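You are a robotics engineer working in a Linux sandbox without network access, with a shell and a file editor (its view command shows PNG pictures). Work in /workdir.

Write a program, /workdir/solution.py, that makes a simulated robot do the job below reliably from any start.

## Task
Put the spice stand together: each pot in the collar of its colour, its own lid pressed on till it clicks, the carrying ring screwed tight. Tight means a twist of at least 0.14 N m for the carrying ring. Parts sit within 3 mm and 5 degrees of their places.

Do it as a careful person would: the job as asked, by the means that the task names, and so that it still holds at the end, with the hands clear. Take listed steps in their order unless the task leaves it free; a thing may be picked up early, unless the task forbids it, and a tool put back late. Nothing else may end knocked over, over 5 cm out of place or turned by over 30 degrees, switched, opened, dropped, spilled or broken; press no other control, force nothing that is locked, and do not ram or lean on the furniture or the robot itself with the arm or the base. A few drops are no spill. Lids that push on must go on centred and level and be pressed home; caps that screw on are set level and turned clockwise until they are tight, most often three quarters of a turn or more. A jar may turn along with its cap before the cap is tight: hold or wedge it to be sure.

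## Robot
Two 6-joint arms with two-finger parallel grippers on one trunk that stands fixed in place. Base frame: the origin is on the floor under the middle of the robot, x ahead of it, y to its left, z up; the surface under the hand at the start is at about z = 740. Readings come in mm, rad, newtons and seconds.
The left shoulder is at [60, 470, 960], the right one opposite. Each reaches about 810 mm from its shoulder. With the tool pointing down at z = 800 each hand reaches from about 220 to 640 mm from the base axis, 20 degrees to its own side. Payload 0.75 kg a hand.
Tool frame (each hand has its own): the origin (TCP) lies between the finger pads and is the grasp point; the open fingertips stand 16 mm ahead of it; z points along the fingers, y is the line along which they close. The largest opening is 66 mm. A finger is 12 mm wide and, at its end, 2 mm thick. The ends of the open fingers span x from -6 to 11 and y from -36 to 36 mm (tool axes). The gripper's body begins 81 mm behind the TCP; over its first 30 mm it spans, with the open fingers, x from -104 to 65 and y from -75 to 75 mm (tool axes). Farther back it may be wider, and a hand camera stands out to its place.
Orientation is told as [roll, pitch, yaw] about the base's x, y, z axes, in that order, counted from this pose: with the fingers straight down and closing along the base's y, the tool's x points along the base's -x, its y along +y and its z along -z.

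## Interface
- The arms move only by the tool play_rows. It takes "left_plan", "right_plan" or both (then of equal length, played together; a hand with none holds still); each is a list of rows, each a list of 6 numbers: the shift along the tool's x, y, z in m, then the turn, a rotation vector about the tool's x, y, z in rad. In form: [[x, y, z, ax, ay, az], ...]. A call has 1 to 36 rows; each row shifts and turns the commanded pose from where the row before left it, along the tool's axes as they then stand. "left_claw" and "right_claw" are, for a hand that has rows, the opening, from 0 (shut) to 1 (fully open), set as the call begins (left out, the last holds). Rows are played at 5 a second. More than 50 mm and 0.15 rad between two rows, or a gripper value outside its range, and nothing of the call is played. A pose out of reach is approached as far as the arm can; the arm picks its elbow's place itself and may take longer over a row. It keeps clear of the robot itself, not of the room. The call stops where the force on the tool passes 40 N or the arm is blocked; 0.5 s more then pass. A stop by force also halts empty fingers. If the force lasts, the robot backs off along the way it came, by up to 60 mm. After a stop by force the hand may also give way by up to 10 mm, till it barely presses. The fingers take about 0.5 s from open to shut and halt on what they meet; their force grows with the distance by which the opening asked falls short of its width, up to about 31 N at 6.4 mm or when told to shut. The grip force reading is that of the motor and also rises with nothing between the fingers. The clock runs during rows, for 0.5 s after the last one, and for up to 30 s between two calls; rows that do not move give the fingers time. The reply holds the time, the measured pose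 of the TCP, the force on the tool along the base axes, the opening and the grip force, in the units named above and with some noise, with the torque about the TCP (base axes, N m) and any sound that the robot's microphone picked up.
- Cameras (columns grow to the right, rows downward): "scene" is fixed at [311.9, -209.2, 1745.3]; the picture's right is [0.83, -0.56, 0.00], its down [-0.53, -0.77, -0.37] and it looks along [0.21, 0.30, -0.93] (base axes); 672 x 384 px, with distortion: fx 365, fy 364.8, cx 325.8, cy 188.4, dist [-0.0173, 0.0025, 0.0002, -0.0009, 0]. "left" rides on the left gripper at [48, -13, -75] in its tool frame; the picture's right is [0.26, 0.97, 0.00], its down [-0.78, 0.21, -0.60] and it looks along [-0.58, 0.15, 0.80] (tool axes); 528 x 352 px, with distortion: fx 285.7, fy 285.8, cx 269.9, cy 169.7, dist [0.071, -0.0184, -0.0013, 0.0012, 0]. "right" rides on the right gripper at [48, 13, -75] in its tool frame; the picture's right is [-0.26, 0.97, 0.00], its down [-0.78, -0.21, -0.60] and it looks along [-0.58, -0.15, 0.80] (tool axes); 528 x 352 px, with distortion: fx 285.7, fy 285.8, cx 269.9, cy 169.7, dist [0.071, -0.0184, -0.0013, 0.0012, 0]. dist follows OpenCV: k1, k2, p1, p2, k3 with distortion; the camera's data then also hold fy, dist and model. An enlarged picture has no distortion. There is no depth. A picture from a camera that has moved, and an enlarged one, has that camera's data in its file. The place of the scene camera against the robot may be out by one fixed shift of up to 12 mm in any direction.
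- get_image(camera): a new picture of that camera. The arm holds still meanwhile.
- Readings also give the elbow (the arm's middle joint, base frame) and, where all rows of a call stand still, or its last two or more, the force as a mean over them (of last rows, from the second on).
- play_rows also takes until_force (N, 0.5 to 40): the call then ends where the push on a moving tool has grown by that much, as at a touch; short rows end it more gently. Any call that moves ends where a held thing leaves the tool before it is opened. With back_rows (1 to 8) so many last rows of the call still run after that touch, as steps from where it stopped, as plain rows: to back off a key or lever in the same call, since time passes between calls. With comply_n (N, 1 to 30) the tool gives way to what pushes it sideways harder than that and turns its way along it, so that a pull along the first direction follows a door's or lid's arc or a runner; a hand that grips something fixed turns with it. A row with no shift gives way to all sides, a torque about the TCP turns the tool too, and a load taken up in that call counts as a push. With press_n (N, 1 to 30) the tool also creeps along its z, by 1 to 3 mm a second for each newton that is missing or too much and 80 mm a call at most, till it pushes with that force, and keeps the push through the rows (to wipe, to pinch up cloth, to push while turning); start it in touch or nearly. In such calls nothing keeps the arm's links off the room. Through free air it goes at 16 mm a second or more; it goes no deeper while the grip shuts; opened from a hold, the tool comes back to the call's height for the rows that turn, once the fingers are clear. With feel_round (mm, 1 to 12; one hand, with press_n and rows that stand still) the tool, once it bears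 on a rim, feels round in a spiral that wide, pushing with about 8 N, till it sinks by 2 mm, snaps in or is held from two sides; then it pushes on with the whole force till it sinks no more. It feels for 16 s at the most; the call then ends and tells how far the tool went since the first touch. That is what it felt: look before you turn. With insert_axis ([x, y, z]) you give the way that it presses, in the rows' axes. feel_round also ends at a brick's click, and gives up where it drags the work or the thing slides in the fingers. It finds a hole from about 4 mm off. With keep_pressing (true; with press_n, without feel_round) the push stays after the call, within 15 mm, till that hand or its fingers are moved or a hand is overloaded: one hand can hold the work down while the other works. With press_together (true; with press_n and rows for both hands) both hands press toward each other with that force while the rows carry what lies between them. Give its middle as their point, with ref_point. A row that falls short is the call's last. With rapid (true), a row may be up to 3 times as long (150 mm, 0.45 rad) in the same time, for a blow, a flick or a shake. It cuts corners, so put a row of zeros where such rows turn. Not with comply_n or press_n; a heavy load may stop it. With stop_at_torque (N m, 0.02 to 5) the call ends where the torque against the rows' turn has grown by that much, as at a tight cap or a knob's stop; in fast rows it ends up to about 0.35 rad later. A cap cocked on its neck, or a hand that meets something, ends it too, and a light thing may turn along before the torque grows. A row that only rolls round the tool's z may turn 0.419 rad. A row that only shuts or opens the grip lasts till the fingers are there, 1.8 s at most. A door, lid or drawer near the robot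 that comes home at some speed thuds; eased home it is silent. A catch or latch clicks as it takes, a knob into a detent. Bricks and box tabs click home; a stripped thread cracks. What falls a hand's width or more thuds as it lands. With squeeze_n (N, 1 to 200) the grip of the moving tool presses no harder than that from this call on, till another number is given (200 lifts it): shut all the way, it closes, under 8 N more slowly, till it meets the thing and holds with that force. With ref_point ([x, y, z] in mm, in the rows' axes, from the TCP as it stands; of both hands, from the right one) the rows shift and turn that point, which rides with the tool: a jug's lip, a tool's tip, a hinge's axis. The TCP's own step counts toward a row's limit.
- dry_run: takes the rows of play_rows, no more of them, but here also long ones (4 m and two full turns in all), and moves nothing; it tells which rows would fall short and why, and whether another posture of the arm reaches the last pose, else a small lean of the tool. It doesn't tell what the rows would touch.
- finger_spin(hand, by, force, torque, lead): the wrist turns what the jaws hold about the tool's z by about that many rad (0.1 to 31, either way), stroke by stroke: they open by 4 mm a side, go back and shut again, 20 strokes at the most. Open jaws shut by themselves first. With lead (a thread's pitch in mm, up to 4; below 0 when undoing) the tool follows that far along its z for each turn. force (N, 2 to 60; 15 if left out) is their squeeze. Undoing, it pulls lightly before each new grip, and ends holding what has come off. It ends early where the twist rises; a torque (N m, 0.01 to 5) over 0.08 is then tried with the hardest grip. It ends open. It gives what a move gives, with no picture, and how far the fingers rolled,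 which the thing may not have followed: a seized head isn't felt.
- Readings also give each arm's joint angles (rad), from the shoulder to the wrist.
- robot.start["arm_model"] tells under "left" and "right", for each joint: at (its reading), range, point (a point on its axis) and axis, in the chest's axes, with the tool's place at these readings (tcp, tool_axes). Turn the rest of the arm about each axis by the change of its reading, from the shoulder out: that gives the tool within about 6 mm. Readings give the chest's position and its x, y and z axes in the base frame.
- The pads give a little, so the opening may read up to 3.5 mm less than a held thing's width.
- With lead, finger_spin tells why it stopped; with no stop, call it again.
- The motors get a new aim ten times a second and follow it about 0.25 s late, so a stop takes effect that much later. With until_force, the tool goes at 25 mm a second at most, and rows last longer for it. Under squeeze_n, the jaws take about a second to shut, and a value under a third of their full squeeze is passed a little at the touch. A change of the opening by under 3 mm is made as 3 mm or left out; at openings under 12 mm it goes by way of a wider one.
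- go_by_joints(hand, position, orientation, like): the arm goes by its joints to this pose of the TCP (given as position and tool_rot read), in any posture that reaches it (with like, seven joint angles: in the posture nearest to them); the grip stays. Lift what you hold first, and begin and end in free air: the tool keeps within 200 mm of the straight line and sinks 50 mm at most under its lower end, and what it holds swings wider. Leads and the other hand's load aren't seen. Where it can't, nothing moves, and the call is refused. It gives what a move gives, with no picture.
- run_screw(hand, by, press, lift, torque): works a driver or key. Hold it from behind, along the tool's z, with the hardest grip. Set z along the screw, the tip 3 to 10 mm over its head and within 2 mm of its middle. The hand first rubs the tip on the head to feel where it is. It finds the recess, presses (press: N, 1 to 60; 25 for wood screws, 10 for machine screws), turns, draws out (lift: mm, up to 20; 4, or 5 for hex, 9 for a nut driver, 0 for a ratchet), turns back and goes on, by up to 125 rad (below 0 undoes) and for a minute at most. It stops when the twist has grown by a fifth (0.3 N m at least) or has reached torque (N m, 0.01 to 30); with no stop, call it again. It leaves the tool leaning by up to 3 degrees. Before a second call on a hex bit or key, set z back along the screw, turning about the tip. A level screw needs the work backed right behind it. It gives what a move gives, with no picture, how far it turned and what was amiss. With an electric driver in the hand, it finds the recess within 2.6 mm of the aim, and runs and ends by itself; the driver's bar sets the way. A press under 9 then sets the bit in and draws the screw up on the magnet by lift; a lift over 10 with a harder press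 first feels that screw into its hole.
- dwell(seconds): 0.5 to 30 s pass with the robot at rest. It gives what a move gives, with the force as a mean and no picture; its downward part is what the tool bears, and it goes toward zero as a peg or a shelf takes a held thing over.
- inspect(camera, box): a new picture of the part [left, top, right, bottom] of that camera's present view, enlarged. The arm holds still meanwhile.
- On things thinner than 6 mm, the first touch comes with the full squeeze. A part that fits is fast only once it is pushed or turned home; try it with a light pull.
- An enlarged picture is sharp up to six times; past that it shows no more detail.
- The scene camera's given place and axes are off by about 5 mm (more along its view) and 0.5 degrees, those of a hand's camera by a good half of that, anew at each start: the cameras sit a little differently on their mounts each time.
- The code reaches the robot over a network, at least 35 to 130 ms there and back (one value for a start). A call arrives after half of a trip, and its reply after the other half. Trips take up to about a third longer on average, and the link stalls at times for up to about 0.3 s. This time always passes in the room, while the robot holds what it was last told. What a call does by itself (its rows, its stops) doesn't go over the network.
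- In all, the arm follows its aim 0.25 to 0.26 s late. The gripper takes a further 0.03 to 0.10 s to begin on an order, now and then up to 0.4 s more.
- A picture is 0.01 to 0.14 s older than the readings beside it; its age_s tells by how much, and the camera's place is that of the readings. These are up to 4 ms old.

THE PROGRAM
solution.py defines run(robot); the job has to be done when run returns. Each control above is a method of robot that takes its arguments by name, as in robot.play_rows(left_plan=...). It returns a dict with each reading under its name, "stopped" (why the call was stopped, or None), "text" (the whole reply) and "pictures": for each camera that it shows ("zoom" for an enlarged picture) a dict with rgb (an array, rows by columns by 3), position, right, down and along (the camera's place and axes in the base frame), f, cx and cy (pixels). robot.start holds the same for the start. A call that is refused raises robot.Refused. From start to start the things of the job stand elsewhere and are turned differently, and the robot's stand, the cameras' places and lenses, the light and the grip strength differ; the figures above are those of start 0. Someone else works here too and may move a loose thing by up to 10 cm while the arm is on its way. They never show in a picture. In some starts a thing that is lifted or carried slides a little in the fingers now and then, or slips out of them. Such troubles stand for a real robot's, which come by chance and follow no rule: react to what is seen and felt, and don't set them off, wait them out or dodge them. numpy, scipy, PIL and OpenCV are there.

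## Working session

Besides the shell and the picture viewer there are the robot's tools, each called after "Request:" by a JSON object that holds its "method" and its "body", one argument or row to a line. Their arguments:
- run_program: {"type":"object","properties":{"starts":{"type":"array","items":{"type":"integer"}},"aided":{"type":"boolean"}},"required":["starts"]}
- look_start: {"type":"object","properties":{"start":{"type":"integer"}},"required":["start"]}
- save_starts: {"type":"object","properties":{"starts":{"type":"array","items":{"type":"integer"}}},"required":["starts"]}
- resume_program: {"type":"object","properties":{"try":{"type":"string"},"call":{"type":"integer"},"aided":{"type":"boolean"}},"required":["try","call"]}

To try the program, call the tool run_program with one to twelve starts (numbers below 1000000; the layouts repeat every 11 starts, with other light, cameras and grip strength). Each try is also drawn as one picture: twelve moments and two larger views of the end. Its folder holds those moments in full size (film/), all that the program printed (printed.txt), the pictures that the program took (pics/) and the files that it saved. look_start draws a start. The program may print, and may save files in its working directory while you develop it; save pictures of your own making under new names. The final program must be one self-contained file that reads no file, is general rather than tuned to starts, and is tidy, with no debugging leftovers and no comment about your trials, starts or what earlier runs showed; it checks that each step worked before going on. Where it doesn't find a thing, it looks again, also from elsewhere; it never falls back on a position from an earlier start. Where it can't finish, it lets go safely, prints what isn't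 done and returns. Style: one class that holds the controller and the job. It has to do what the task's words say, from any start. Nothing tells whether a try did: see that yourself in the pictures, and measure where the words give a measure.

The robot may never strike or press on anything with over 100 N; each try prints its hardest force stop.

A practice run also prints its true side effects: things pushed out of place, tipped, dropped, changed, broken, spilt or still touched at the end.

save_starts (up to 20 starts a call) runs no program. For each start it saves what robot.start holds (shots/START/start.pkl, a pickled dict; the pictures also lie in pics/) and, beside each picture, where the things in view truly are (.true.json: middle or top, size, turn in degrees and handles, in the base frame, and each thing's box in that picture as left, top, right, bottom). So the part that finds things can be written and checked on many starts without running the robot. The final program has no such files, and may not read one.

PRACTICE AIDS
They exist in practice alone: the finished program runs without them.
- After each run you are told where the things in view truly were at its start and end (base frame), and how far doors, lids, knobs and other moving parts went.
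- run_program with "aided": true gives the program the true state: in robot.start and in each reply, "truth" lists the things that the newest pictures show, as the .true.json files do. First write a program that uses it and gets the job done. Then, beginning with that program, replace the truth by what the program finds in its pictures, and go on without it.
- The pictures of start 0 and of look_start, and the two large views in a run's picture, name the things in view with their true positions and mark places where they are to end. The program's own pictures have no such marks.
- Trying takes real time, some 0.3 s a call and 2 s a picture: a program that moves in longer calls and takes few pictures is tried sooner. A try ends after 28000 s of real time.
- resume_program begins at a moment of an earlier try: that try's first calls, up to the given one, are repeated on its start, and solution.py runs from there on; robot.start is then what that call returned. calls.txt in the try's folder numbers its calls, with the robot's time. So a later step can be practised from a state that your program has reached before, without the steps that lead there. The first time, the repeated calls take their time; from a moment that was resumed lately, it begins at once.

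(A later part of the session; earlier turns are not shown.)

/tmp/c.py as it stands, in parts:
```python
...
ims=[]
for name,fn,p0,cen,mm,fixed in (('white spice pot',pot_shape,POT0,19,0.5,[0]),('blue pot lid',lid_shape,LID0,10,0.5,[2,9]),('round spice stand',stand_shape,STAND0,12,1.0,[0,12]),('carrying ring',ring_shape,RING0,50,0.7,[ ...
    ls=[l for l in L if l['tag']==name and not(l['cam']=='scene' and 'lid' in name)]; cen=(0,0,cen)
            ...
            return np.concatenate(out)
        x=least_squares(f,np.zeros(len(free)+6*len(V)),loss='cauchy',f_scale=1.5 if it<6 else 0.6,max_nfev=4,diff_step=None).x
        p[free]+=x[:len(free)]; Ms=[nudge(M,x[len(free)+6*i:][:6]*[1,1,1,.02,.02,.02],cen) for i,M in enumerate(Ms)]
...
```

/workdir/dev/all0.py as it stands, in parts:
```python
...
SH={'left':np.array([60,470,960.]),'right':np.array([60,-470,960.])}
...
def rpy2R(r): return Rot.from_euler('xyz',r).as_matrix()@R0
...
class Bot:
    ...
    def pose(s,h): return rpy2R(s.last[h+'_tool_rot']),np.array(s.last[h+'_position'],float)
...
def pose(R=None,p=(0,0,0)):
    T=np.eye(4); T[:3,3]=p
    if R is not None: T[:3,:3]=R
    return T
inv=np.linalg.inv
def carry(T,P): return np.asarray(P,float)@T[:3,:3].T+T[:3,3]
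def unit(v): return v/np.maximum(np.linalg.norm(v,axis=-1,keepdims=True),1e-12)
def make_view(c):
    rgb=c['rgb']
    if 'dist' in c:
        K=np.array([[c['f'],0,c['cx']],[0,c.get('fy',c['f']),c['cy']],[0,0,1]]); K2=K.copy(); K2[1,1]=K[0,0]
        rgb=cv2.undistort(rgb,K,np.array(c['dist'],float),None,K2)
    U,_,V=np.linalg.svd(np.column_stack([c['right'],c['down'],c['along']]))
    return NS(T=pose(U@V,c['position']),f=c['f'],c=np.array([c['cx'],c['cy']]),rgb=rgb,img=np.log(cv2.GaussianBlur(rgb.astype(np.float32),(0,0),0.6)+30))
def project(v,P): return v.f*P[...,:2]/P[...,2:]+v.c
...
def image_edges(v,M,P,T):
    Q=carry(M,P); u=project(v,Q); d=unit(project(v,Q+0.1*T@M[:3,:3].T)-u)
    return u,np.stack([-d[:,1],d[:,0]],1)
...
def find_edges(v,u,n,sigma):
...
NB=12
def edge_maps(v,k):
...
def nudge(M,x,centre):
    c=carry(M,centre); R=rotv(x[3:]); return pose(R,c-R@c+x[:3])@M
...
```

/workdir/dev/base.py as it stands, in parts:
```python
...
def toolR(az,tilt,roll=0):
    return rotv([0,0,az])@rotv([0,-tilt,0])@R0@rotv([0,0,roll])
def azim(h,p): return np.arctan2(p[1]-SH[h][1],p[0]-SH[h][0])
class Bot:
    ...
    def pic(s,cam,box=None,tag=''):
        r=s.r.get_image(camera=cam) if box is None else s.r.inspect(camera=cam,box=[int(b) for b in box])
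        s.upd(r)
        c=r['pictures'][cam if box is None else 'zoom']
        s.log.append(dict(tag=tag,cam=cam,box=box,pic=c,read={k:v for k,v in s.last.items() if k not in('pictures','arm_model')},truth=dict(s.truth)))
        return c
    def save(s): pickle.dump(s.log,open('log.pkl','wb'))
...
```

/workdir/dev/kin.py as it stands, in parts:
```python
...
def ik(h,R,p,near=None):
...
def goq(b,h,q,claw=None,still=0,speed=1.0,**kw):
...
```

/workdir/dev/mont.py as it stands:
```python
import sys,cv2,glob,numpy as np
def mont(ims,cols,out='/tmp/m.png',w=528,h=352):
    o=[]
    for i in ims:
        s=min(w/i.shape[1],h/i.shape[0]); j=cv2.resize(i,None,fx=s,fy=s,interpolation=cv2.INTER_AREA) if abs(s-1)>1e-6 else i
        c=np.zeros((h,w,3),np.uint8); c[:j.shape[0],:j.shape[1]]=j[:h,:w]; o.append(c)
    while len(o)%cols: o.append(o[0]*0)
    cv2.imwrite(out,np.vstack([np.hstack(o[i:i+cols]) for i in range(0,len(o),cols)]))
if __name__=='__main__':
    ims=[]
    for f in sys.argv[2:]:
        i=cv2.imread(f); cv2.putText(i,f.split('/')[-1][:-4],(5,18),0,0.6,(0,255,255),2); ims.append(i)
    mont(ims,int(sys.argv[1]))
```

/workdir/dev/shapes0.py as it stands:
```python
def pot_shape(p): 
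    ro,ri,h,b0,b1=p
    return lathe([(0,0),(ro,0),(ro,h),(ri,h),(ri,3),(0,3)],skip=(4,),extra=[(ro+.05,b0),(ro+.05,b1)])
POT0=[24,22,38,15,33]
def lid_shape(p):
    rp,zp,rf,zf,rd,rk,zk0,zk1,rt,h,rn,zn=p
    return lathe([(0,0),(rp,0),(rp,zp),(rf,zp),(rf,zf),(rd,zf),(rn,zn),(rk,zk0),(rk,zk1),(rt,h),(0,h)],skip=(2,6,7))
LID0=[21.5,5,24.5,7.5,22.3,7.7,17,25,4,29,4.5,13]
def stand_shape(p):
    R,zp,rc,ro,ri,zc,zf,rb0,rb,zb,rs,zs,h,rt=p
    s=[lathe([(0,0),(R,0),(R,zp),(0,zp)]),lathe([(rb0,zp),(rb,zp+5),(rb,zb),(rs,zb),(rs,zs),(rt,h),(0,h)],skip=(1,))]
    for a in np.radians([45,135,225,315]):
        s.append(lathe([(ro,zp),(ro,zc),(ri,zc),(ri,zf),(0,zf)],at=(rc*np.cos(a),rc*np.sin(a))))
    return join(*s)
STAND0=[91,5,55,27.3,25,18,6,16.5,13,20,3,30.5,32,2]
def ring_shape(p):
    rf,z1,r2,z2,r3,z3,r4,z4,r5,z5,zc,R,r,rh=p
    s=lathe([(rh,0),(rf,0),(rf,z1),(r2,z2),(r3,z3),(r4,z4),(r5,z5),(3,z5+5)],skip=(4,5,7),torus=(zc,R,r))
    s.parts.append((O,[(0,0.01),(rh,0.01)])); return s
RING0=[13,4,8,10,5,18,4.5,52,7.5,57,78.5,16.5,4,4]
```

```bash
cd /workdir; sed -i 's/max_nfev=4,diff_step=None/max_nfev=5,bounds=(-np.r_[np.full(len(free),.5),np.full(6*len(V),9)],np.r_[np.full(len(free),.5),np.full(6*len(V),9)])/; s/1.0,\[0,12\])/1.0,[0,11,12])/' /tmp/c.py; python3 /tmp/c.py 2>&1 | tail -22
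```

```text
white spice pot [24.0, 21.96, 37.38, 14.32, 32.62]
   left score 0.85 pos err [-0.67  3.68  2.31] tilt [-1.49  0.19  0.  ] rot [-1.48  0.31  8.75]
   left score 0.86 pos err [0.07 7.36 1.32] tilt [-1.83  0.42  0.  ] rot [-1.82  0.46  2.3 ]
   left score 0.83 pos err [0.38 8.89 1.19] tilt [-1.82  0.47  0.  ] rot [-1.83  0.43 -2.58]
   scene score 0.76 pos err [ 4.09  6.5  11.3 ] tilt [ 0.28 -0.56  0.  ] rot [ 0.29 -0.56 -1.54]
blue pot lid [18.83, 5.91, 24.5, 7.94, 21.81, 7.46, 16.84, 25.84, 4.02, 29.0, 5.27, 13.66]
   left score 0.85 pos err [-0.61  2.48  2.44] tilt [-1.13  0.32  0.  ] rot [-1.12  0.35  2.76]
   left score 0.87 pos err [0.64 6.18 1.25] tilt [-1.53  0.45  0.  ] rot [-1.52  0.51  4.16]
   left score 0.78 pos err [8.03 1.69 3.28] tilt [-1.21  1.    0.  ] rot [-1.17  1.04  4.12]
   left score 0.71 pos err [10.06  2.4   3.11] tilt [-1.05  1.    0.  ] rot [-1.01  1.04  4.53]
round spice stand [91.0, 5.77, 56.05, 27.65, 25.64, 17.56, 5.35, 15.8, 13.09, 19.62, 1.94, 30.5, 32.0, 0.0]
   left score 0.62 pos err [-0.67  6.88  2.05] tilt [-1.38  1.2   0.  ] rot [-1.36  1.23  2.29]
   left score 0.63 pos err [8.48 8.1  4.77] tilt [-1.74  1.39  0.  ] rot [-1.72  1.42  2.07]
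   left score 0.38 pos err [2.68 6.52 3.9 ] tilt [-1.65  1.41  0.  ] rot [-1.62  1.44  2.2 ]
   left score 0.38 pos err [1.5  9.17 1.78] tilt [-1.79  1.13  0.  ] rot [-1.77  1.17  2.28]
   scene score 0.74 pos err [ 6.92  6.21 10.74] tilt [ 0.25 -0.21  0.  ] rot [ 0.25 -0.21  0.5 ]
carrying ring [13.0, 4.17, 7.88, 10.19, 4.51, 22.24, 4.55, 52.7, 8.1, 57.84, 79.07, 15.99, 3.56, 2.49]
   right score 0.54 pos err [ 1.68  8.18 -1.59] tilt [ 4.89 -2.54 -1.64] rot [ 4.81 -2.72 -1.64]
   right score 0.63 pos err [-8.88  4.13 -9.62] tilt [ 4.46 -2.31 -1.41] rot [ 5.66  0.04 -1.53]
   right score 0.81 pos err [ 16.01 -12.31   8.12] tilt [ 3.07 -1.99 -5.1 ] rot [ 2.7  -2.68 -5.07]
   scene score 0.75 pos err [14.1   0.14 -3.61] tilt [0.12 0.05 1.12] rot [-0.22 -0.66  1.19]
```

View /tmp/m.png

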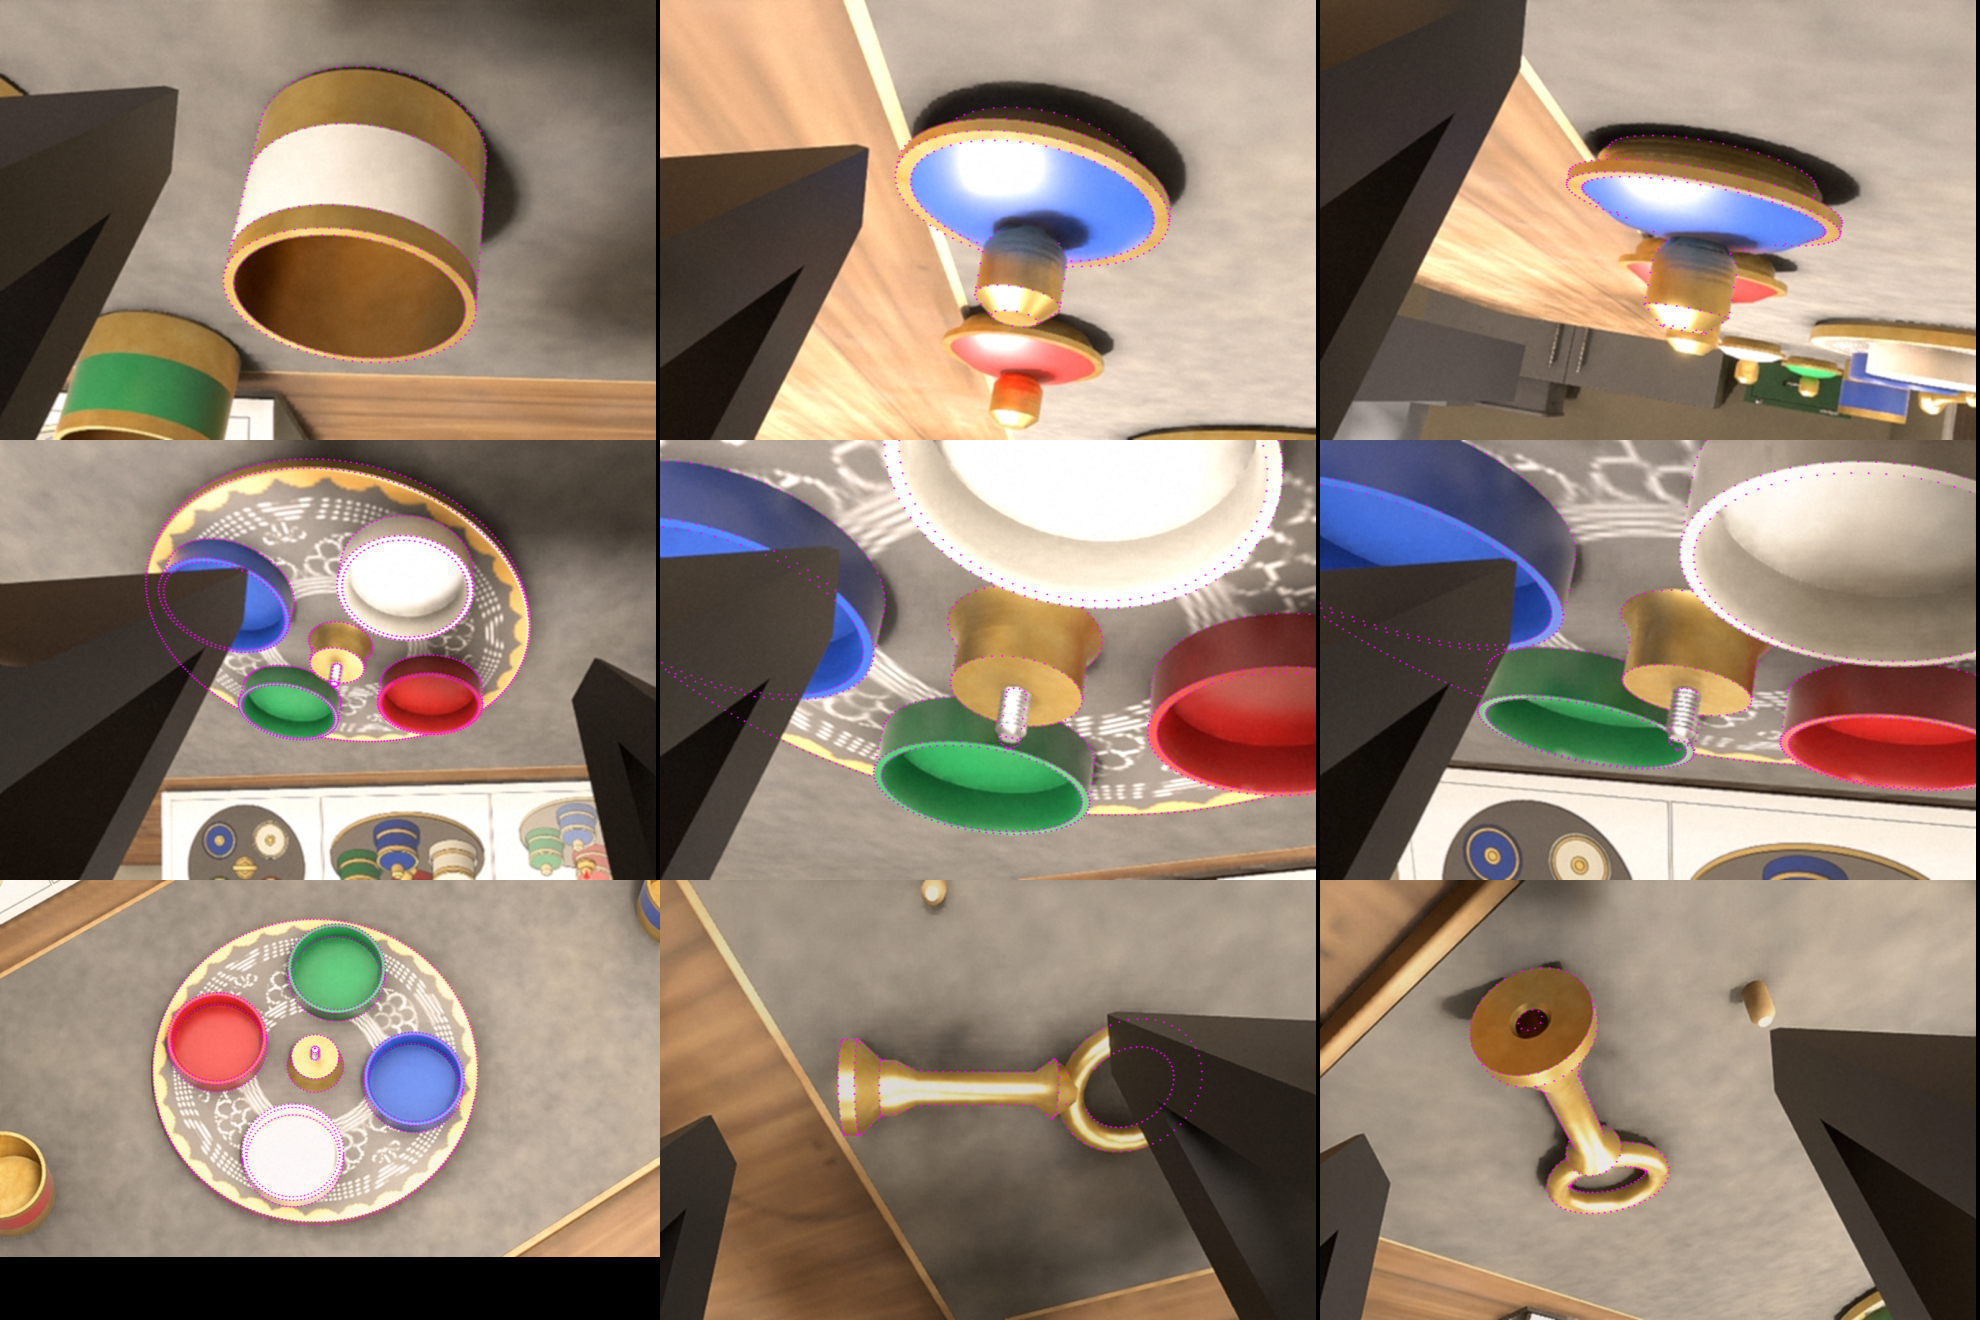

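```bash
cd /workdir
cat > dev/e5.py <<'E'
def run(robot):
    b=Bot(robot)
    for h,y in (('left',300),('right',-150)):
        p=np.array([450,y,900.]); goq(b,h,ik(h,toolR(azim(h,p),0.1),p))
        for w in (66,46,26,12):
            goq(b,h,ik(h,*b.cmd[h]),claw=w/66,still=4)
            b.pic(h,[120,30,420,230],tag='f')
            if w!=66: b.pic(h,tag='full')
        goq(b,h,ik(h,*b.cmd[h]),claw=1,still=4)
    if abs(robot.start['left_position'][0]-330.6)<1:
        goq(b,'left',ik('left',toolR(-np.pi/2,np.radians(54)),np.array([400,170,930.])))
        for az in (0,np.pi/2):
            goq(b,'right',ik('right',toolR(az,0),np.array([400,-100,870.])),still=2)
            b.pic('left',[130,0,450,200],tag='side')
    b.save()
E
cat dev/base.py dev/kin.py dev/e5.py > solution.py
```

```text
(no output)
```

Request:
{"method": "run_program", "body": {
  "starts": [4,1,2,3,5,6],
  "aided": true
}}

```text
start 4: the program ran to its end; ended at 33 s after 31 calls; force stops 0; side effects: none; picture: runs/009_start4/film.png
truly, at the start (base frame, mm): round spice stand middle [560.0, 25.0, 766.0], turned -90.0 degrees; red spice pot middle [588.0, 205.0, 769.0], turned 55.0 degrees; green spice pot middle [690.0, 214.0, 769.0], turned -137.0 degrees; blue spice pot middle [530.0, -207.0, 769.0], turned 93.0 degrees; white spice pot middle [600.0, 297.0, 769.0], turned 139.0 degrees; red pot lid middle [430.0, 181.0, 764.0], turned 148.0 degrees; green pot lid middle [487.0, -288.0, 764.0], turned -24.0 degrees; blue pot lid middle [437.0, 281.0, 764.0], turned 49.0 degrees; white pot lid middle [439.0, -178.0, 764.0], turned 57.0 degrees; carrying ring middle [614.0, -292.0, 759.0], turned 154.0 degrees; grey felt board middle [560.0, 25.0, 750.0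], turned -90.0 degrees
truly, at the end (base frame, mm): round spice stand middle [560.0, 25.0, 766.0], turned -90.0 degrees; red spice pot middle [588.0, 205.0, 769.0], turned 55.0 degrees; green spice pot middle [690.0, 214.0, 769.0], turned -137.0 degrees; blue spice pot middle [530.0, -207.0, 769.0], turned 93.0 degrees; white spice pot middle [600.0, 297.0, 769.0], turned 139.0 degrees; red pot lid middle [430.0, 181.0, 764.0], turned 148.0 degrees; green pot lid middle [487.0, -288.0, 764.0], turned -24.0 degrees; blue pot lid middle [437.0, 281.0, 764.0], turned 49.0 degrees; white pot lid middle [439.0, -178.0, 764.0], turned 57.0 degrees; carrying ring middle [614.0, -292.0, 759.0], turned 154.0 degrees; grey felt board middle [560.0, 25.0, 750.0], turned -90.0 degrees; leaflet middle [835.0, 25.0, 873.0], turned -90.0 degrees

start 1: the program ran to its end; ended at 24 s after 26 calls; force stops 0; side effects: none; picture: runs/009_start1/film.png
truly, at the start (base frame, mm): round spice stand middle [546.0, 77.0, 766.0], turned -90.0 degrees; red spice pot middle [648.0, -55.0, 769.0], turned -179.0 degrees; green spice pot middle [600.0, 237.0, 769.0], turned -90.0 degrees; blue spice pot middle [661.0, -231.0, 769.0], turned 118.0 degrees; white spice pot middle [638.0, 343.0, 769.0], turned 145.0 degrees; red pot lid middle [476.0, 398.0, 764.0], turned -120.0 degrees; green pot lid middle [426.0, -110.0, 764.0], turned 110.0 degrees; blue pot lid middle [410.0, 262.0, 764.0], turned 42.0 degrees; white pot lid middle [440.0, -187.0, 764.0], turned -39.0 degrees; carrying ring middle [530.0, -298.0, 758.0], turned 22.0 degrees; grey felt board middle [546.0, 77.0, 750.0], turned -90.0 degrees
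truly, at the end (base frame, mm): round spice stand middle [546.0, 77.0, 766.0], turned -90.0 degrees; red spice pot middle [648.0, -55.0, 769.0], turned -179.0 degrees; green spice pot middle [600.0, 237.0, 769.0], turned -90.0 degrees; blue spice pot middle [661.0, -231.0, 769.0], turned 118.0 degrees; white spice pot middle [638.0, 343.0, 769.0], turned 145.0 degrees; red pot lid middle [476.0, 398.0, 764.0], turned -120.0 degrees; green pot lid middle [426.0, -110.0, 764.0], turned 110.0 degrees; blue pot lid middle [410.0, 262.0, 764.0], turned 42.0 degrees; white pot lid middle [440.0, -187.0, 764.0], turned -39.0 degrees; carrying ring middle [530.0, -298.0, 758.0], turned 22.0 degrees; grey felt board middle [546.0, 77.0, 750.0], turned -90.0 degrees; leaflet middle [834.0, -62.0, 873.0], turned -86.0 degrees

start 2: the program ran to its end; ended at 22 s after 26 calls; force stops 0; side effects: none; picture: runs/009_start2/film.png
truly, at the start (base frame, mm): round spice stand middle [536.0, 113.0, 766.0], turned -85.0 degrees; red spice pot middle [669.0, -50.0, 769.0], turned 105.0 degrees; green spice pot middle [680.0, 264.0, 769.0], turned -43.0 degrees; blue spice pot middle [521.0, -309.0, 765.0], turned -126.0 degrees; white spice pot middle [652.0, 350.0, 769.0], turned -19.0 degrees; red pot lid middle [476.0, 395.0, 764.0], turned 15.0 degrees; green pot lid middle [489.0, -207.0, 764.0], turned -31.0 degrees; blue pot lid middle [423.0, -31.0, 764.0], turned -163.0 degrees; white pot lid middle [423.0, -126.0, 764.0], turned -163.0 degrees; carrying ring middle [588.0, -266.0, 759.0], turned -100.0 degrees; grey felt board middle [559.0, 88.0, 750.0], turned -90.0 degrees
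truly, at the end (base frame, mm): round spice stand middle [536.0, 113.0, 766.0], turned -85.0 degrees; red spice pot middle [669.0, -50.0, 769.0], turned 105.0 degrees; green spice pot middle [680.0, 264.0, 769.0], turned -43.0 degrees; blue spice pot middle [521.0, -309.0, 765.0], turned -126.0 degrees; white spice pot middle [652.0, 350.0, 769.0], turned -19.0 degrees; red pot lid middle [476.0, 395.0, 764.0], turned 15.0 degrees; green pot lid middle [489.0, -207.0, 764.0], turned -31.0 degrees; blue pot lid middle [423.0, -31.0, 764.0], turned -163.0 degrees; white pot lid middle [423.0, -126.0, 764.0], turned -163.0 degrees; carrying ring middle [588.0, -266.0, 759.0], turned -100.0 degrees; grey felt board middle [559.0, 88.0, 750.0], turned -90.0 degrees; leaflet middle [843.0, 99.0, 873.0], turned -89.0 degrees

start 3: the program ran to its end; ended at 22 s after 26 calls; force stops 0; side effects: none; picture: runs/009_start3/film.png
truly, at the start (base frame, mm): round spice stand middle [560.0, 33.0, 766.0], turned 90.0 degrees; red spice pot middle [700.0, 202.0, 769.0], turned 76.0 degrees; green spice pot middle [588.0, 238.0, 769.0], turned -129.0 degrees; blue spice pot middle [579.0, -222.0, 769.0], turned 73.0 degrees; white spice pot middle [614.0, 360.0, 769.0], turned 84.0 degrees; red pot lid middle [464.0, 277.0, 764.0], turned 173.0 degrees; green pot lid middle [412.0, -184.0, 764.0], turned 40.0 degrees; blue pot lid middle [485.0, 376.0, 764.0], turned -140.0 degrees; white pot lid middle [488.0, -106.0, 764.0], turned -152.0 degrees; carrying ring middle [681.0, -224.0, 757.0], turned -140.0 degrees; grey felt board middle [559.0, 48.0, 750.0], turned -92.0 degrees
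truly, at the end (base frame, mm): round spice stand middle [560.0, 33.0, 766.0], turned 90.0 degrees; red spice pot middle [700.0, 202.0, 769.0], turned 76.0 degrees; green spice pot middle [588.0, 238.0, 769.0], turned -129.0 degrees; blue spice pot middle [579.0, -222.0, 769.0], turned 73.0 degrees; white spice pot middle [614.0, 360.0, 769.0], turned 84.0 degrees; red pot lid middle [464.0, 277.0, 764.0], turned 173.0 degrees; green pot lid middle [412.0, -184.0, 764.0], turned 40.0 degrees; blue pot lid middle [485.0, 376.0, 764.0], turned -140.0 degrees; white pot lid middle [488.0, -106.0, 764.0], turned -152.0 degrees; carrying ring middle [681.0, -224.0, 757.0], turned -140.0 degrees; grey felt board middle [559.0, 48.0, 750.0], turned -92.0 degrees; leaflet middle [835.0, 25.0, 873.0], turned -90.0 degrees

start 5: the program ran to its end; ended at 24 s after 26 calls; force stops 0; side effects: none; picture: runs/009_start5/film.png
truly, at the start (base frame, mm): round spice stand middle [543.0, 13.0, 766.0], turned -88.0 degrees; red spice pot middle [672.0, 68.0, 769.0], turned -94.0 degrees; green spice pot middle [635.0, -131.0, 769.0], turned 99.0 degrees; blue spice pot middle [624.0, -349.0, 769.0], turned 89.0 degrees; white spice pot middle [531.0, 352.0, 769.0], turned -127.0 degrees; red pot lid middle [456.0, 245.0, 764.0], turned -171.0 degrees; green pot lid middle [460.0, -276.0, 764.0], turned 166.0 degrees; blue pot lid middle [417.0, 161.0, 764.0], turned 112.0 degrees; white pot lid middle [404.0, -150.0, 764.0], turned -130.0 degrees; carrying ring middle [525.0, -151.0, 759.0], turned -72.0 degrees; grey felt board middle [543.0, 13.0, 750.0], turned -88.0 degrees
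truly, at the end (base frame, mm): round spice stand middle [543.0, 13.0, 766.0], turned -88.0 degrees; red spice pot middle [672.0, 68.0, 769.0], turned -94.0 degrees; green spice pot middle [635.0, -131.0, 769.0], turned 99.0 degrees; blue spice pot middle [624.0, -349.0, 769.0], turned 89.0 degrees; white spice pot middle [531.0, 352.0, 769.0], turned -127.0 degrees; red pot lid middle [456.0, 245.0, 764.0], turned -171.0 degrees; green pot lid middle [460.0, -276.0, 764.0], turned 166.0 degrees; blue pot lid middle [417.0, 161.0, 764.0], turned 112.0 degrees; carrying ring middle [525.0, -151.0, 759.0], turned -72.0 degrees; grey felt board middle [543.0, 13.0, 750.0], turned -88.0 degrees; leaflet middle [820.0, 59.0, 873.0], turned -91.0 degrees

start 6: the program ran to its end; ended at 25 s after 26 calls; force stops 0; side effects: none; picture: runs/009_start6/film.png
truly, at the start (base frame, mm): round spice stand middle [560.0, 75.0, 766.0], turned -90.0 degrees; red spice pot middle [593.0, -100.0, 769.0], turned -114.0 degrees; green spice pot middle [587.0, 212.0, 769.0], turned -78.0 degrees; blue spice pot middle [672.0, -214.0, 769.0], turned 43.0 degrees; white spice pot middle [554.0, 415.0, 769.0], turned 39.0 degrees; red pot lid middle [419.0, 317.0, 764.0], turned -173.0 degrees; green pot lid middle [512.0, -322.0, 760.0], turned 68.0 degrees; blue pot lid middle [459.0, 389.0, 764.0], turned 157.0 degrees; white pot lid middle [482.0, -150.0, 764.0], turned 47.0 degrees; carrying ring middle [617.0, -312.0, 754.0], turned 67.0 degrees; grey felt board middle [560.0, 75.0, 750.0], turned -90.0 degrees
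truly, at the end (base frame, mm): round spice stand middle [560.0, 75.0, 766.0], turned -90.0 degrees; red spice pot middle [593.0, -100.0, 769.0], turned -114.0 degrees; green spice pot middle [587.0, 212.0, 769.0], turned -78.0 degrees; blue spice pot middle [672.0, -214.0, 769.0], turned 43.0 degrees; white spice pot middle [554.0, 415.0, 769.0], turned 39.0 degrees; red pot lid middle [419.0, 317.0, 764.0], turned -173.0 degrees; green pot lid middle [512.0, -322.0, 760.0], turned 68.0 degrees; blue pot lid middle [459.0, 389.0, 764.0], turned 157.0 degrees; white pot lid middle [482.0, -150.0, 764.0], turned 47.0 degrees; carrying ring middle [617.0, -312.0, 754.0], turned 67.0 degrees; grey felt board middle [560.0, 75.0, 750.0], turned -90.0 degrees; leaflet middle [830.0, 82.0, 873.0], turned -89.0 degrees
```

```bash
cd /workdir; cat runs/009*/printed.txt; cat > /tmp/c.py <<'E'
import sys; sys.path.insert(0,'/workdir/dev')
from all0 import *
from mont import mont
L=pickle.load(open('/workdir/runs/009_start4/log.pkl','rb'))
ims=[np.uint8(255*(l['pic']['rgb'][:,:,::-1]/255)**0.7) for l in L if l['tag']=='f'][:6]+[np.uint8(255*(l['pic']['rgb'][:,:,::-1]/255)**0.7) for l in L if l['tag']=='full'][:3]
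mont(ims,3)
ims=[]
for l in L:
    if l['tag']=='side':
        v=make_view(l['pic']); T=pose(rpy2R(l['read']['right_tool_rot']),l['read']['right_position']); M=inv(v.T)@T
        k=1.8; im=cv2.resize(np.uint8(255*(v.rgb[:,:,::-1]/255)**0.6),None,fx=k,fy=k); ax=0 if not ims else 1
        for a in range(-120,121,20):
            for z in range(-200,21,20):
                P=np.zeros(3); P[ax]=a; P[2]=z; u=(project(v,carry(M,P))*k).astype(int); cv2.circle(im,tuple(u.tolist()),4 if a==0 and z==0 else 2,(0,0,255) if a==0 or z%100==0 else (0,255,0),-1)
        ims.append(im[::-1,::-1])
cv2.imwrite('/tmp/m2.png',np.hstack(ims))
E
python3 /tmp/c.py
```

```text
(no output)
```

View /tmp/m.png

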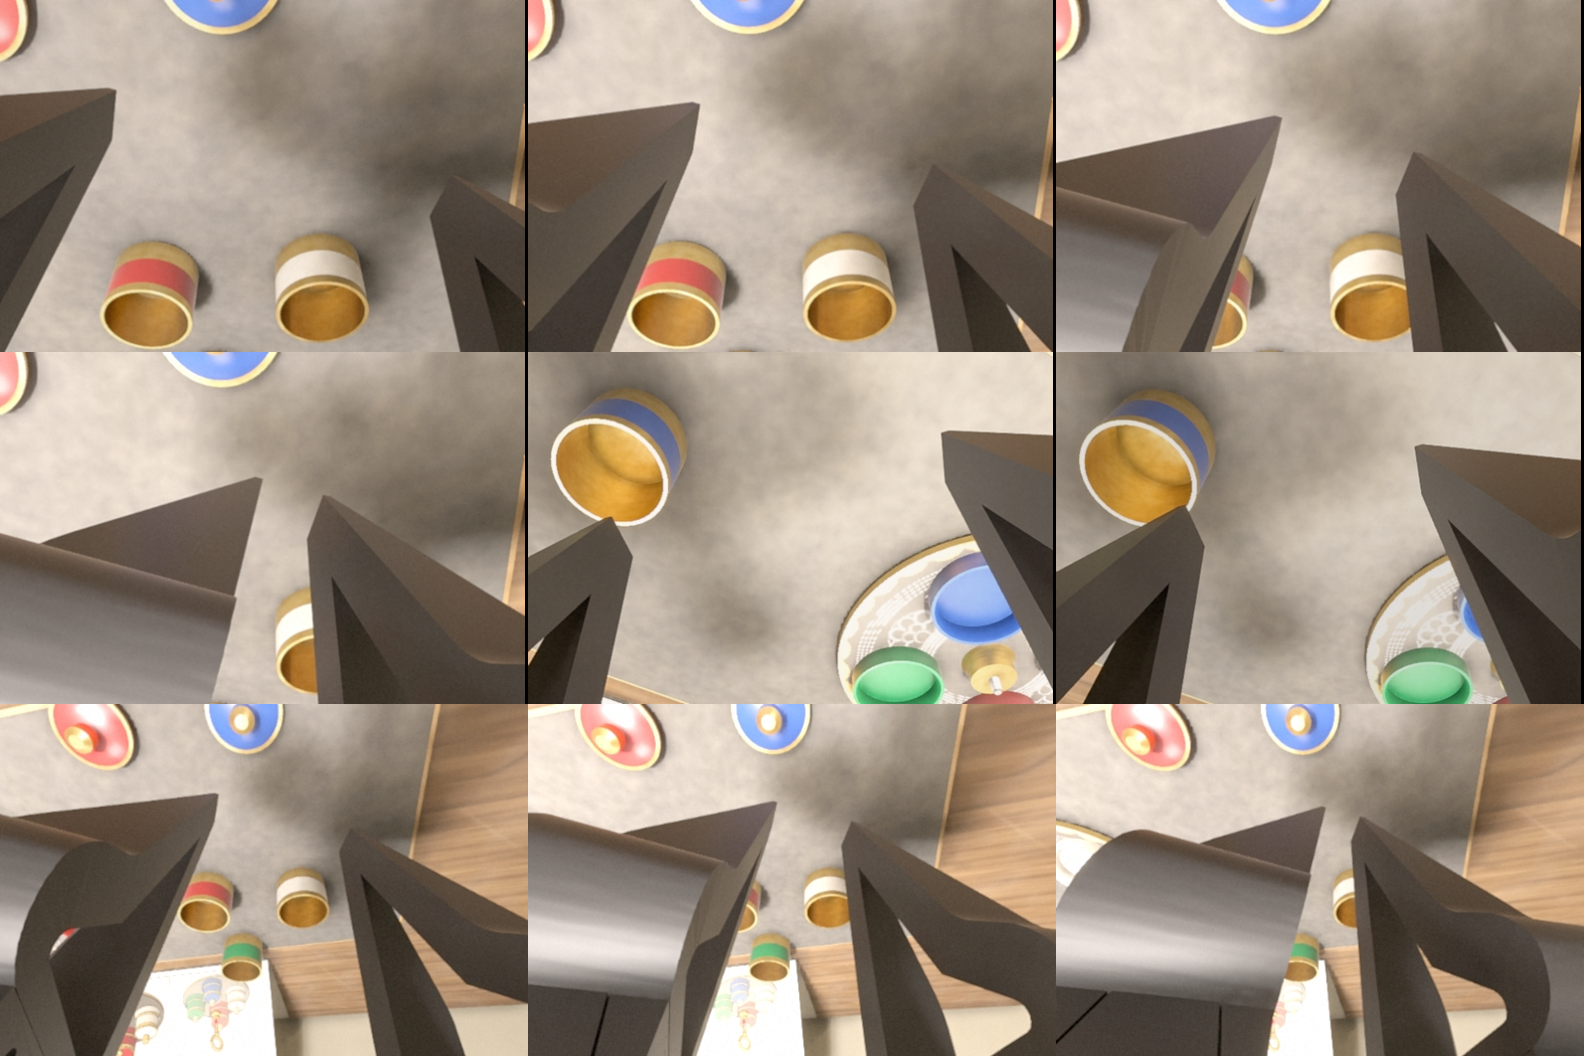

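View /tmp/m2.png

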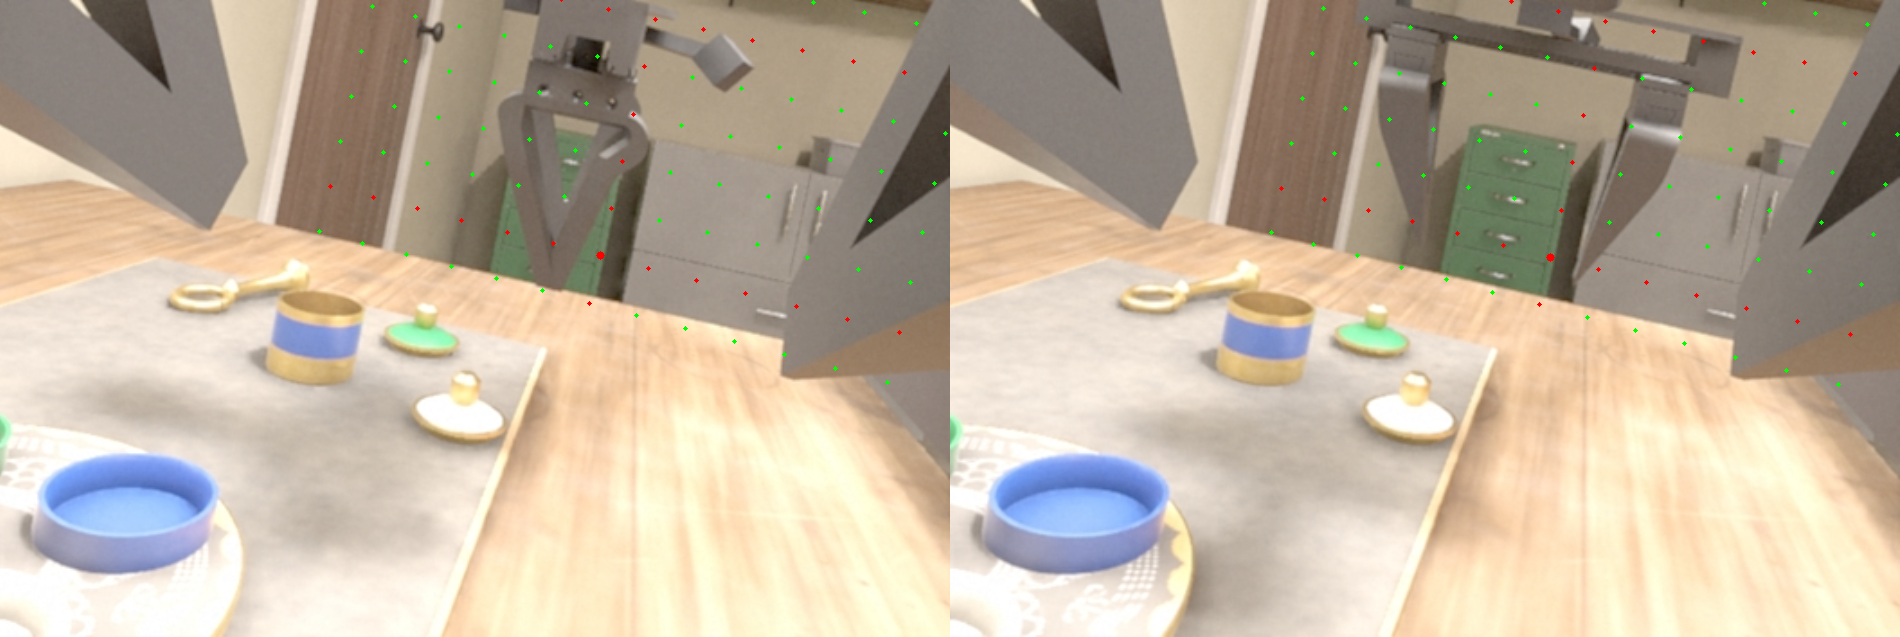

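```bash
cd /workdir; cat > /tmp/c.py <<'E'
import sys,glob; sys.path.insert(0,'/workdir/dev')
from all0 import *
from mont import mont
from scipy.optimize import least_squares
def fedges(p,w,h):
    x1,x2,dy,th,sx1,sx2,sy,siy=p; P=[];T=[]
    for sg in (1,-1):
        y=w/2+dy
        segs=[((x1,y,16),(x2,y,16),(.1,.9,8)),((x1,y,16),(x1-sx1*30,y+siy*30,-14),(.05,1,12)),((x2,y+th,16),(x2+sx2*20,y+th+sy*20,-4),(.05,1,12))]
        for A,B,(a,b,n) in segs:
            A=np.array(A)*[1,sg,1];B=np.array(B)*[1,sg,1]; s=np.linspace(a,b,n)[:,None]
            P.append(A+s*(B-A)); T.append(np.tile(unit(B-A),(n,1)))
    return np.concatenate(P),np.concatenate(T)
G=[]
for f in sorted(glob.glob('/workdir/runs/009*/log.pkl')):
    L=pickle.load(open(f,'rb'))
    for h in SH:
        g=[]
        for l in L:
            if l['tag']=='f' and l['cam']==h and l['read'][h+'_grip_width']>35:
                v=make_view(l['pic']); T=pose(rpy2R(l['read'][h+'_tool_rot']),l['read'][h+'_position'])
                g.append((v,inv(v.T)@T,l['read'][h+'_grip_width']))
        G.append((h,g,f))
for h in SH:
    C=[inv(x[1]) for hh,g,f in G if hh==h for x in g]; print(h); np.set_printoptions(precision=4); print(np.mean(C,0)[:3]); print([x[2] for x in G[0][1]])
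np.set_printoptions(precision=2)
p=np.array([-6,6,0,2,.36,.36,.28,0.]); p0=p.copy(); X=[]
for h,g,f in G:
    v,M,w=g[0]; E=edge_maps(v,0.5); P,T=fedges(p,w,h); best=(-1,)
    r=np.arange(-7,7.1,1.)
    D=np.stack(np.meshgrid(r*1.3,np.arange(-7,7.1,.5),np.arange(-7,7.1,.5)),-1).reshape(-1,3)[:,::-1]
    u,n=image_edges(v,M,P,T); b=np.rint(np.arctan2(n[:,1],n[:,0])/np.pi*NB).astype(int)%NB
    U=np.rint(project(v,carry(M,P)[None]+D[:,None])*.5).astype(int); sc=E[b,U[...,1].clip(0,E.shape[1]-1),U[...,0].clip(0,E.shape[2]-1)].mean(1)
    X.append(np.r_[D[sc.argmax()],0,0,0])
X=np.array(X)
for it,sg in enumerate([5,4,3,2,2,1.5,1.5,1,1]):
    obs=[]
    for (h,g,f),x in zip(G,X):
        for v,M,w in g:
            P,T=fedges(p,w,h); u,n=image_edges(v,nudge(M,x,(0,0,0)),P,T); d,wt=find_edges(v,u,n,sg); obs.append((u+d[:,None]*n,n,np.sqrt(wt)))
    def fn(z):
        q=z[:8]; XX=z[8:].reshape(-1,6); out=[(q-p0)*[1,1,.3,.3,1,1,1,1],[(q[0]+q[1])*30]]; k=0
        for (h,g,f),x in zip(G,XX):
            for v,M,w in g:
                u,n,wt=obs[k]; k+=1; out.append(((project(v,carry(nudge(M,x,(0,0,0)),fedges(q,w,h)[0]))-u)*n).sum(1)*wt)
            out.append(x*[.1,.1,.1,100,100,100])
        return np.concatenate(out)
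    r=least_squares(fn,np.r_[p,X.ravel()],loss='cauchy',f_scale=sg*.6,max_nfev=6,x_scale='jac'); p=r.x[:8]; X=r.x[8:].reshape(-1,6)
print(p.round(3).tolist(),np.median(abs(r.fun)))
ims=[]
for (h,g,f),x in zip(G,X):
    print(h,f[-14:-8],g[0][1][:3,:3].T@x[:3],np.degrees(x[3:]))
    v,M,w=g[len(ims)%2]; im=v.rgb[:,:,::-1].copy()
    for u in project(v,carry(nudge(M,x,(0,0,0)),fedges(p,w,h)[0])): cv2.circle(im,(int(u[0]*16),int(u[1]*16)),20,(255,0,255),-1,cv2.LINE_AA,4)
    ims.append(im)
mont(ims[:6],3)
E
time python3 /tmp/c.py
```

```text
left
[[  0.2561  -0.7754  -0.5772  48.2791]
 [  0.9666   0.2053   0.1531 -12.7812]
 [ -0.0002  -0.5972   0.8021 -74.593 ]]
[66.0, 45.9]
right
[[ -0.2554  -0.7757  -0.5771  48.0382]
 [  0.9668  -0.2048  -0.1526  12.8096]
 [  0.0002  -0.5969   0.8023 -74.3248]]
[66.0, 45.9]
[-6.712, 6.624, 0.32, 4.317, 0.196, 0.197, 0.444, -0.006] 0.20741750385285157
left start1 [0.57 0.79 3.92] [-0.01 -0.92 -0.12]
right start1 [-0.47  0.96 -2.28] [0.41 0.96 0.63]
left start2 [ 7.51 -1.14 -2.92] [0.02 0.15 0.18]
right start2 [ 3.36 -0.27 -2.7 ] [ 0.24  0.9  -0.41]
left start3 [0.82 3.29 2.11] [-0.08  0.19  0.01]
right start3 [ 0.78 -0.78 -7.57] [-0.31 -0.04 -0.39]
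left start4 [ 4.8   4.1  -6.08] [ 0.02 -0.14  0.7 ]
right start4 [ 2.88 -2.8   3.03] [-0.03 -0.07  0.11]
left start5 [ 0.55 -2.35 -7.21] [-0.62  0.07 -0.31]
right start5 [1.65 3.85 0.68] [ 0.13 -0.37 -0.17]
left start6 [3.2  1.57 1.16] [ 0.03 -1.12 -0.17]
right start6 [-3.56  2.99  4.39] [-0.05  0.57  0.12]
real	0m9.715s
user	0m12.700s
sys	0m0.142s
```

```bash
cd /workdir; sed -i 's/x\*\[.1,.1,.1,100,100,100\]/x*[.1,.1,.1,400,400,400]/; s/mont(ims\[:6\],3)/mont(ims[:6],3,w=450,h=300)/' /tmp/c.py; python3 /tmp/c.py | tail -13
```

```text
[-6.775, 6.775, 0.374, 4.404, 0.192, 0.206, 0.419, -0.002] 0.19848099303227165
left start1 [0.18 0.49 4.31] [-0.02 -0.01  0.04]
right start1 [-0.83  1.3  -2.04] [0.03 0.04 0.64]
left start2 [ 7.34 -1.05 -2.84] [0.   0.   0.09]
right start2 [ 3.15  0.02 -2.79] [ 0.04  0.03 -0.59]
left start3 [0.57 3.38 2.24] [-0.    0.01  0.02]
right start3 [ 0.74 -0.68 -8.01] [-0.04  0.01 -0.41]
left start4 [ 4.74  3.89 -6.55] [-0.    0.02  0.68]
right start4 [ 2.62 -2.86  3.17] [ 0.02 -0.    0.09]
left start5 [ 0.5  -2.4  -7.62] [-0.52  0.   -0.31]
right start5 [1.34 3.64 0.76] [ 0.07 -0.02 -0.01]
left start6 [2.95 1.23 1.1 ] [-0.04 -0.02  0.02]
right start6 [-3.87  3.15  4.64] [-0.01  0.07  0.04]
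```

View /tmp/m.png

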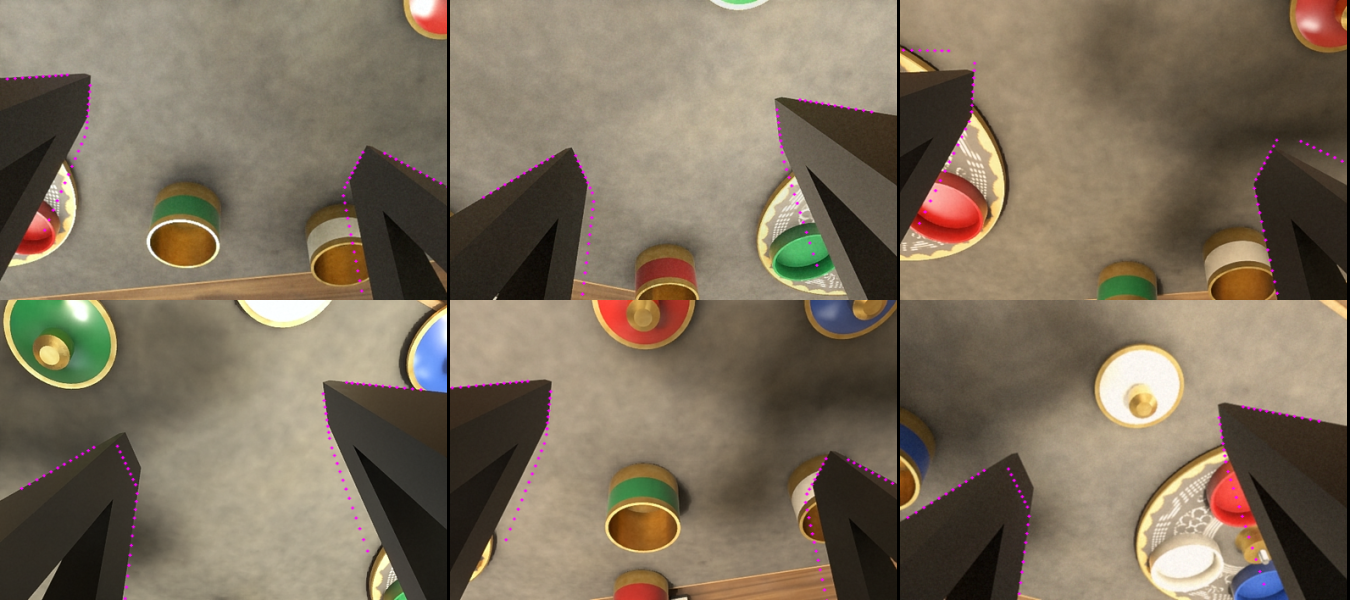

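```bash
cd /workdir; python3 - <<'E'
s=open('/tmp/c.py').read()
s=s.replace("p=np.array([-6,6,0,2,.36,.36,.28,0.]); p0=p.copy(); X=[]","""
g=[g for h,g,f in G if h=='left' and 'start4' in f][0]
man=[[((115,92),(112,141),(0,345),(110,88),(0,95)),((452,178),(431,215),(463,350),(457,177),(525,218))],[((171,106),(164,152),(30,345),(166,102),(0,125)),((403,167),(386,205),(405,350),(408,166),(525,246))]]
def f0(z):
    o=[(z[:8]-[-6,6,0,2,.36,.36,.28,0])*[3,3,1,1,3,20,3,3]]
    for (v,M,w),m in zip(g,man):
        P,T=fedges(z[:8],w,'left'); u=project(v,carry(nudge(M,np.r_[z[8:],0,0,0],(0,0,0)),P)).reshape(2,32,2)
        for uu,(a,b,c,d,e) in zip(u[::-1],m):
            for sl,A,B in ((slice(0,8),a,b),(slice(8,20),b,c),(slice(20,32),d,e)):
                t=unit(np.subtract(B,A)); o.append((uu[sl]-A)@[-t[1],t[0]])
    return np.concatenate(o)
r=least_squares(f0,np.r_[-6,6,0,2,.36,.36,.28,0,0,0,0]); print(r.x,abs(r.fun).max())
p=r.x[:8]; p0=p.copy(); X=[]""")
open('/tmp/c.py','w').write(s)
E
python3 /tmp/c.py | tail -14
```

```text
[-5.19  5.31  2.55  1.21  0.42  0.14  0.53  0.18  4.08 -5.01  5.95] 14.894963839432819
[-4.937, 4.77, -0.219, 2.967, 0.496, 0.211, 0.413, 0.195] 0.20140615805296122
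left start1 [3.39 0.19 2.45] [-0.05  0.01  0.2 ]
right start1 [ 2.37  1.55 -3.44] [0.09 0.03 0.4 ]
left start2 [ 5.13 -1.15 -4.59] [-0.02 -0.   -0.35]
right start2 [4.47 1.13 0.77] [ 0.55  0.05 -0.11]
left start3 [3.5  2.51 0.73] [-0.    1.76  0.03]
right start3 [ 1.75  0.45 -3.56] [ 0.02 -0.58  0.17]
left start4 [ 5.76  2.98 -1.97] [0.04 0.01 0.16]
right start4 [ 5.51 -2.    1.88] [-0.02 -1.42 -0.25]
left start5 [-0.15 -2.41  1.39] [-0.06  1.52  0.05]
right start5 [ 4.55  3.85 -0.86] [ 0.22 -0.   -0.18]
left start6 [ 6.22 -2.37 -2.37] [-0.02  0.03 -1.22]
right start6 [-0.59  3.44  2.9 ] [-0.02 -0.04 -0.08]
```

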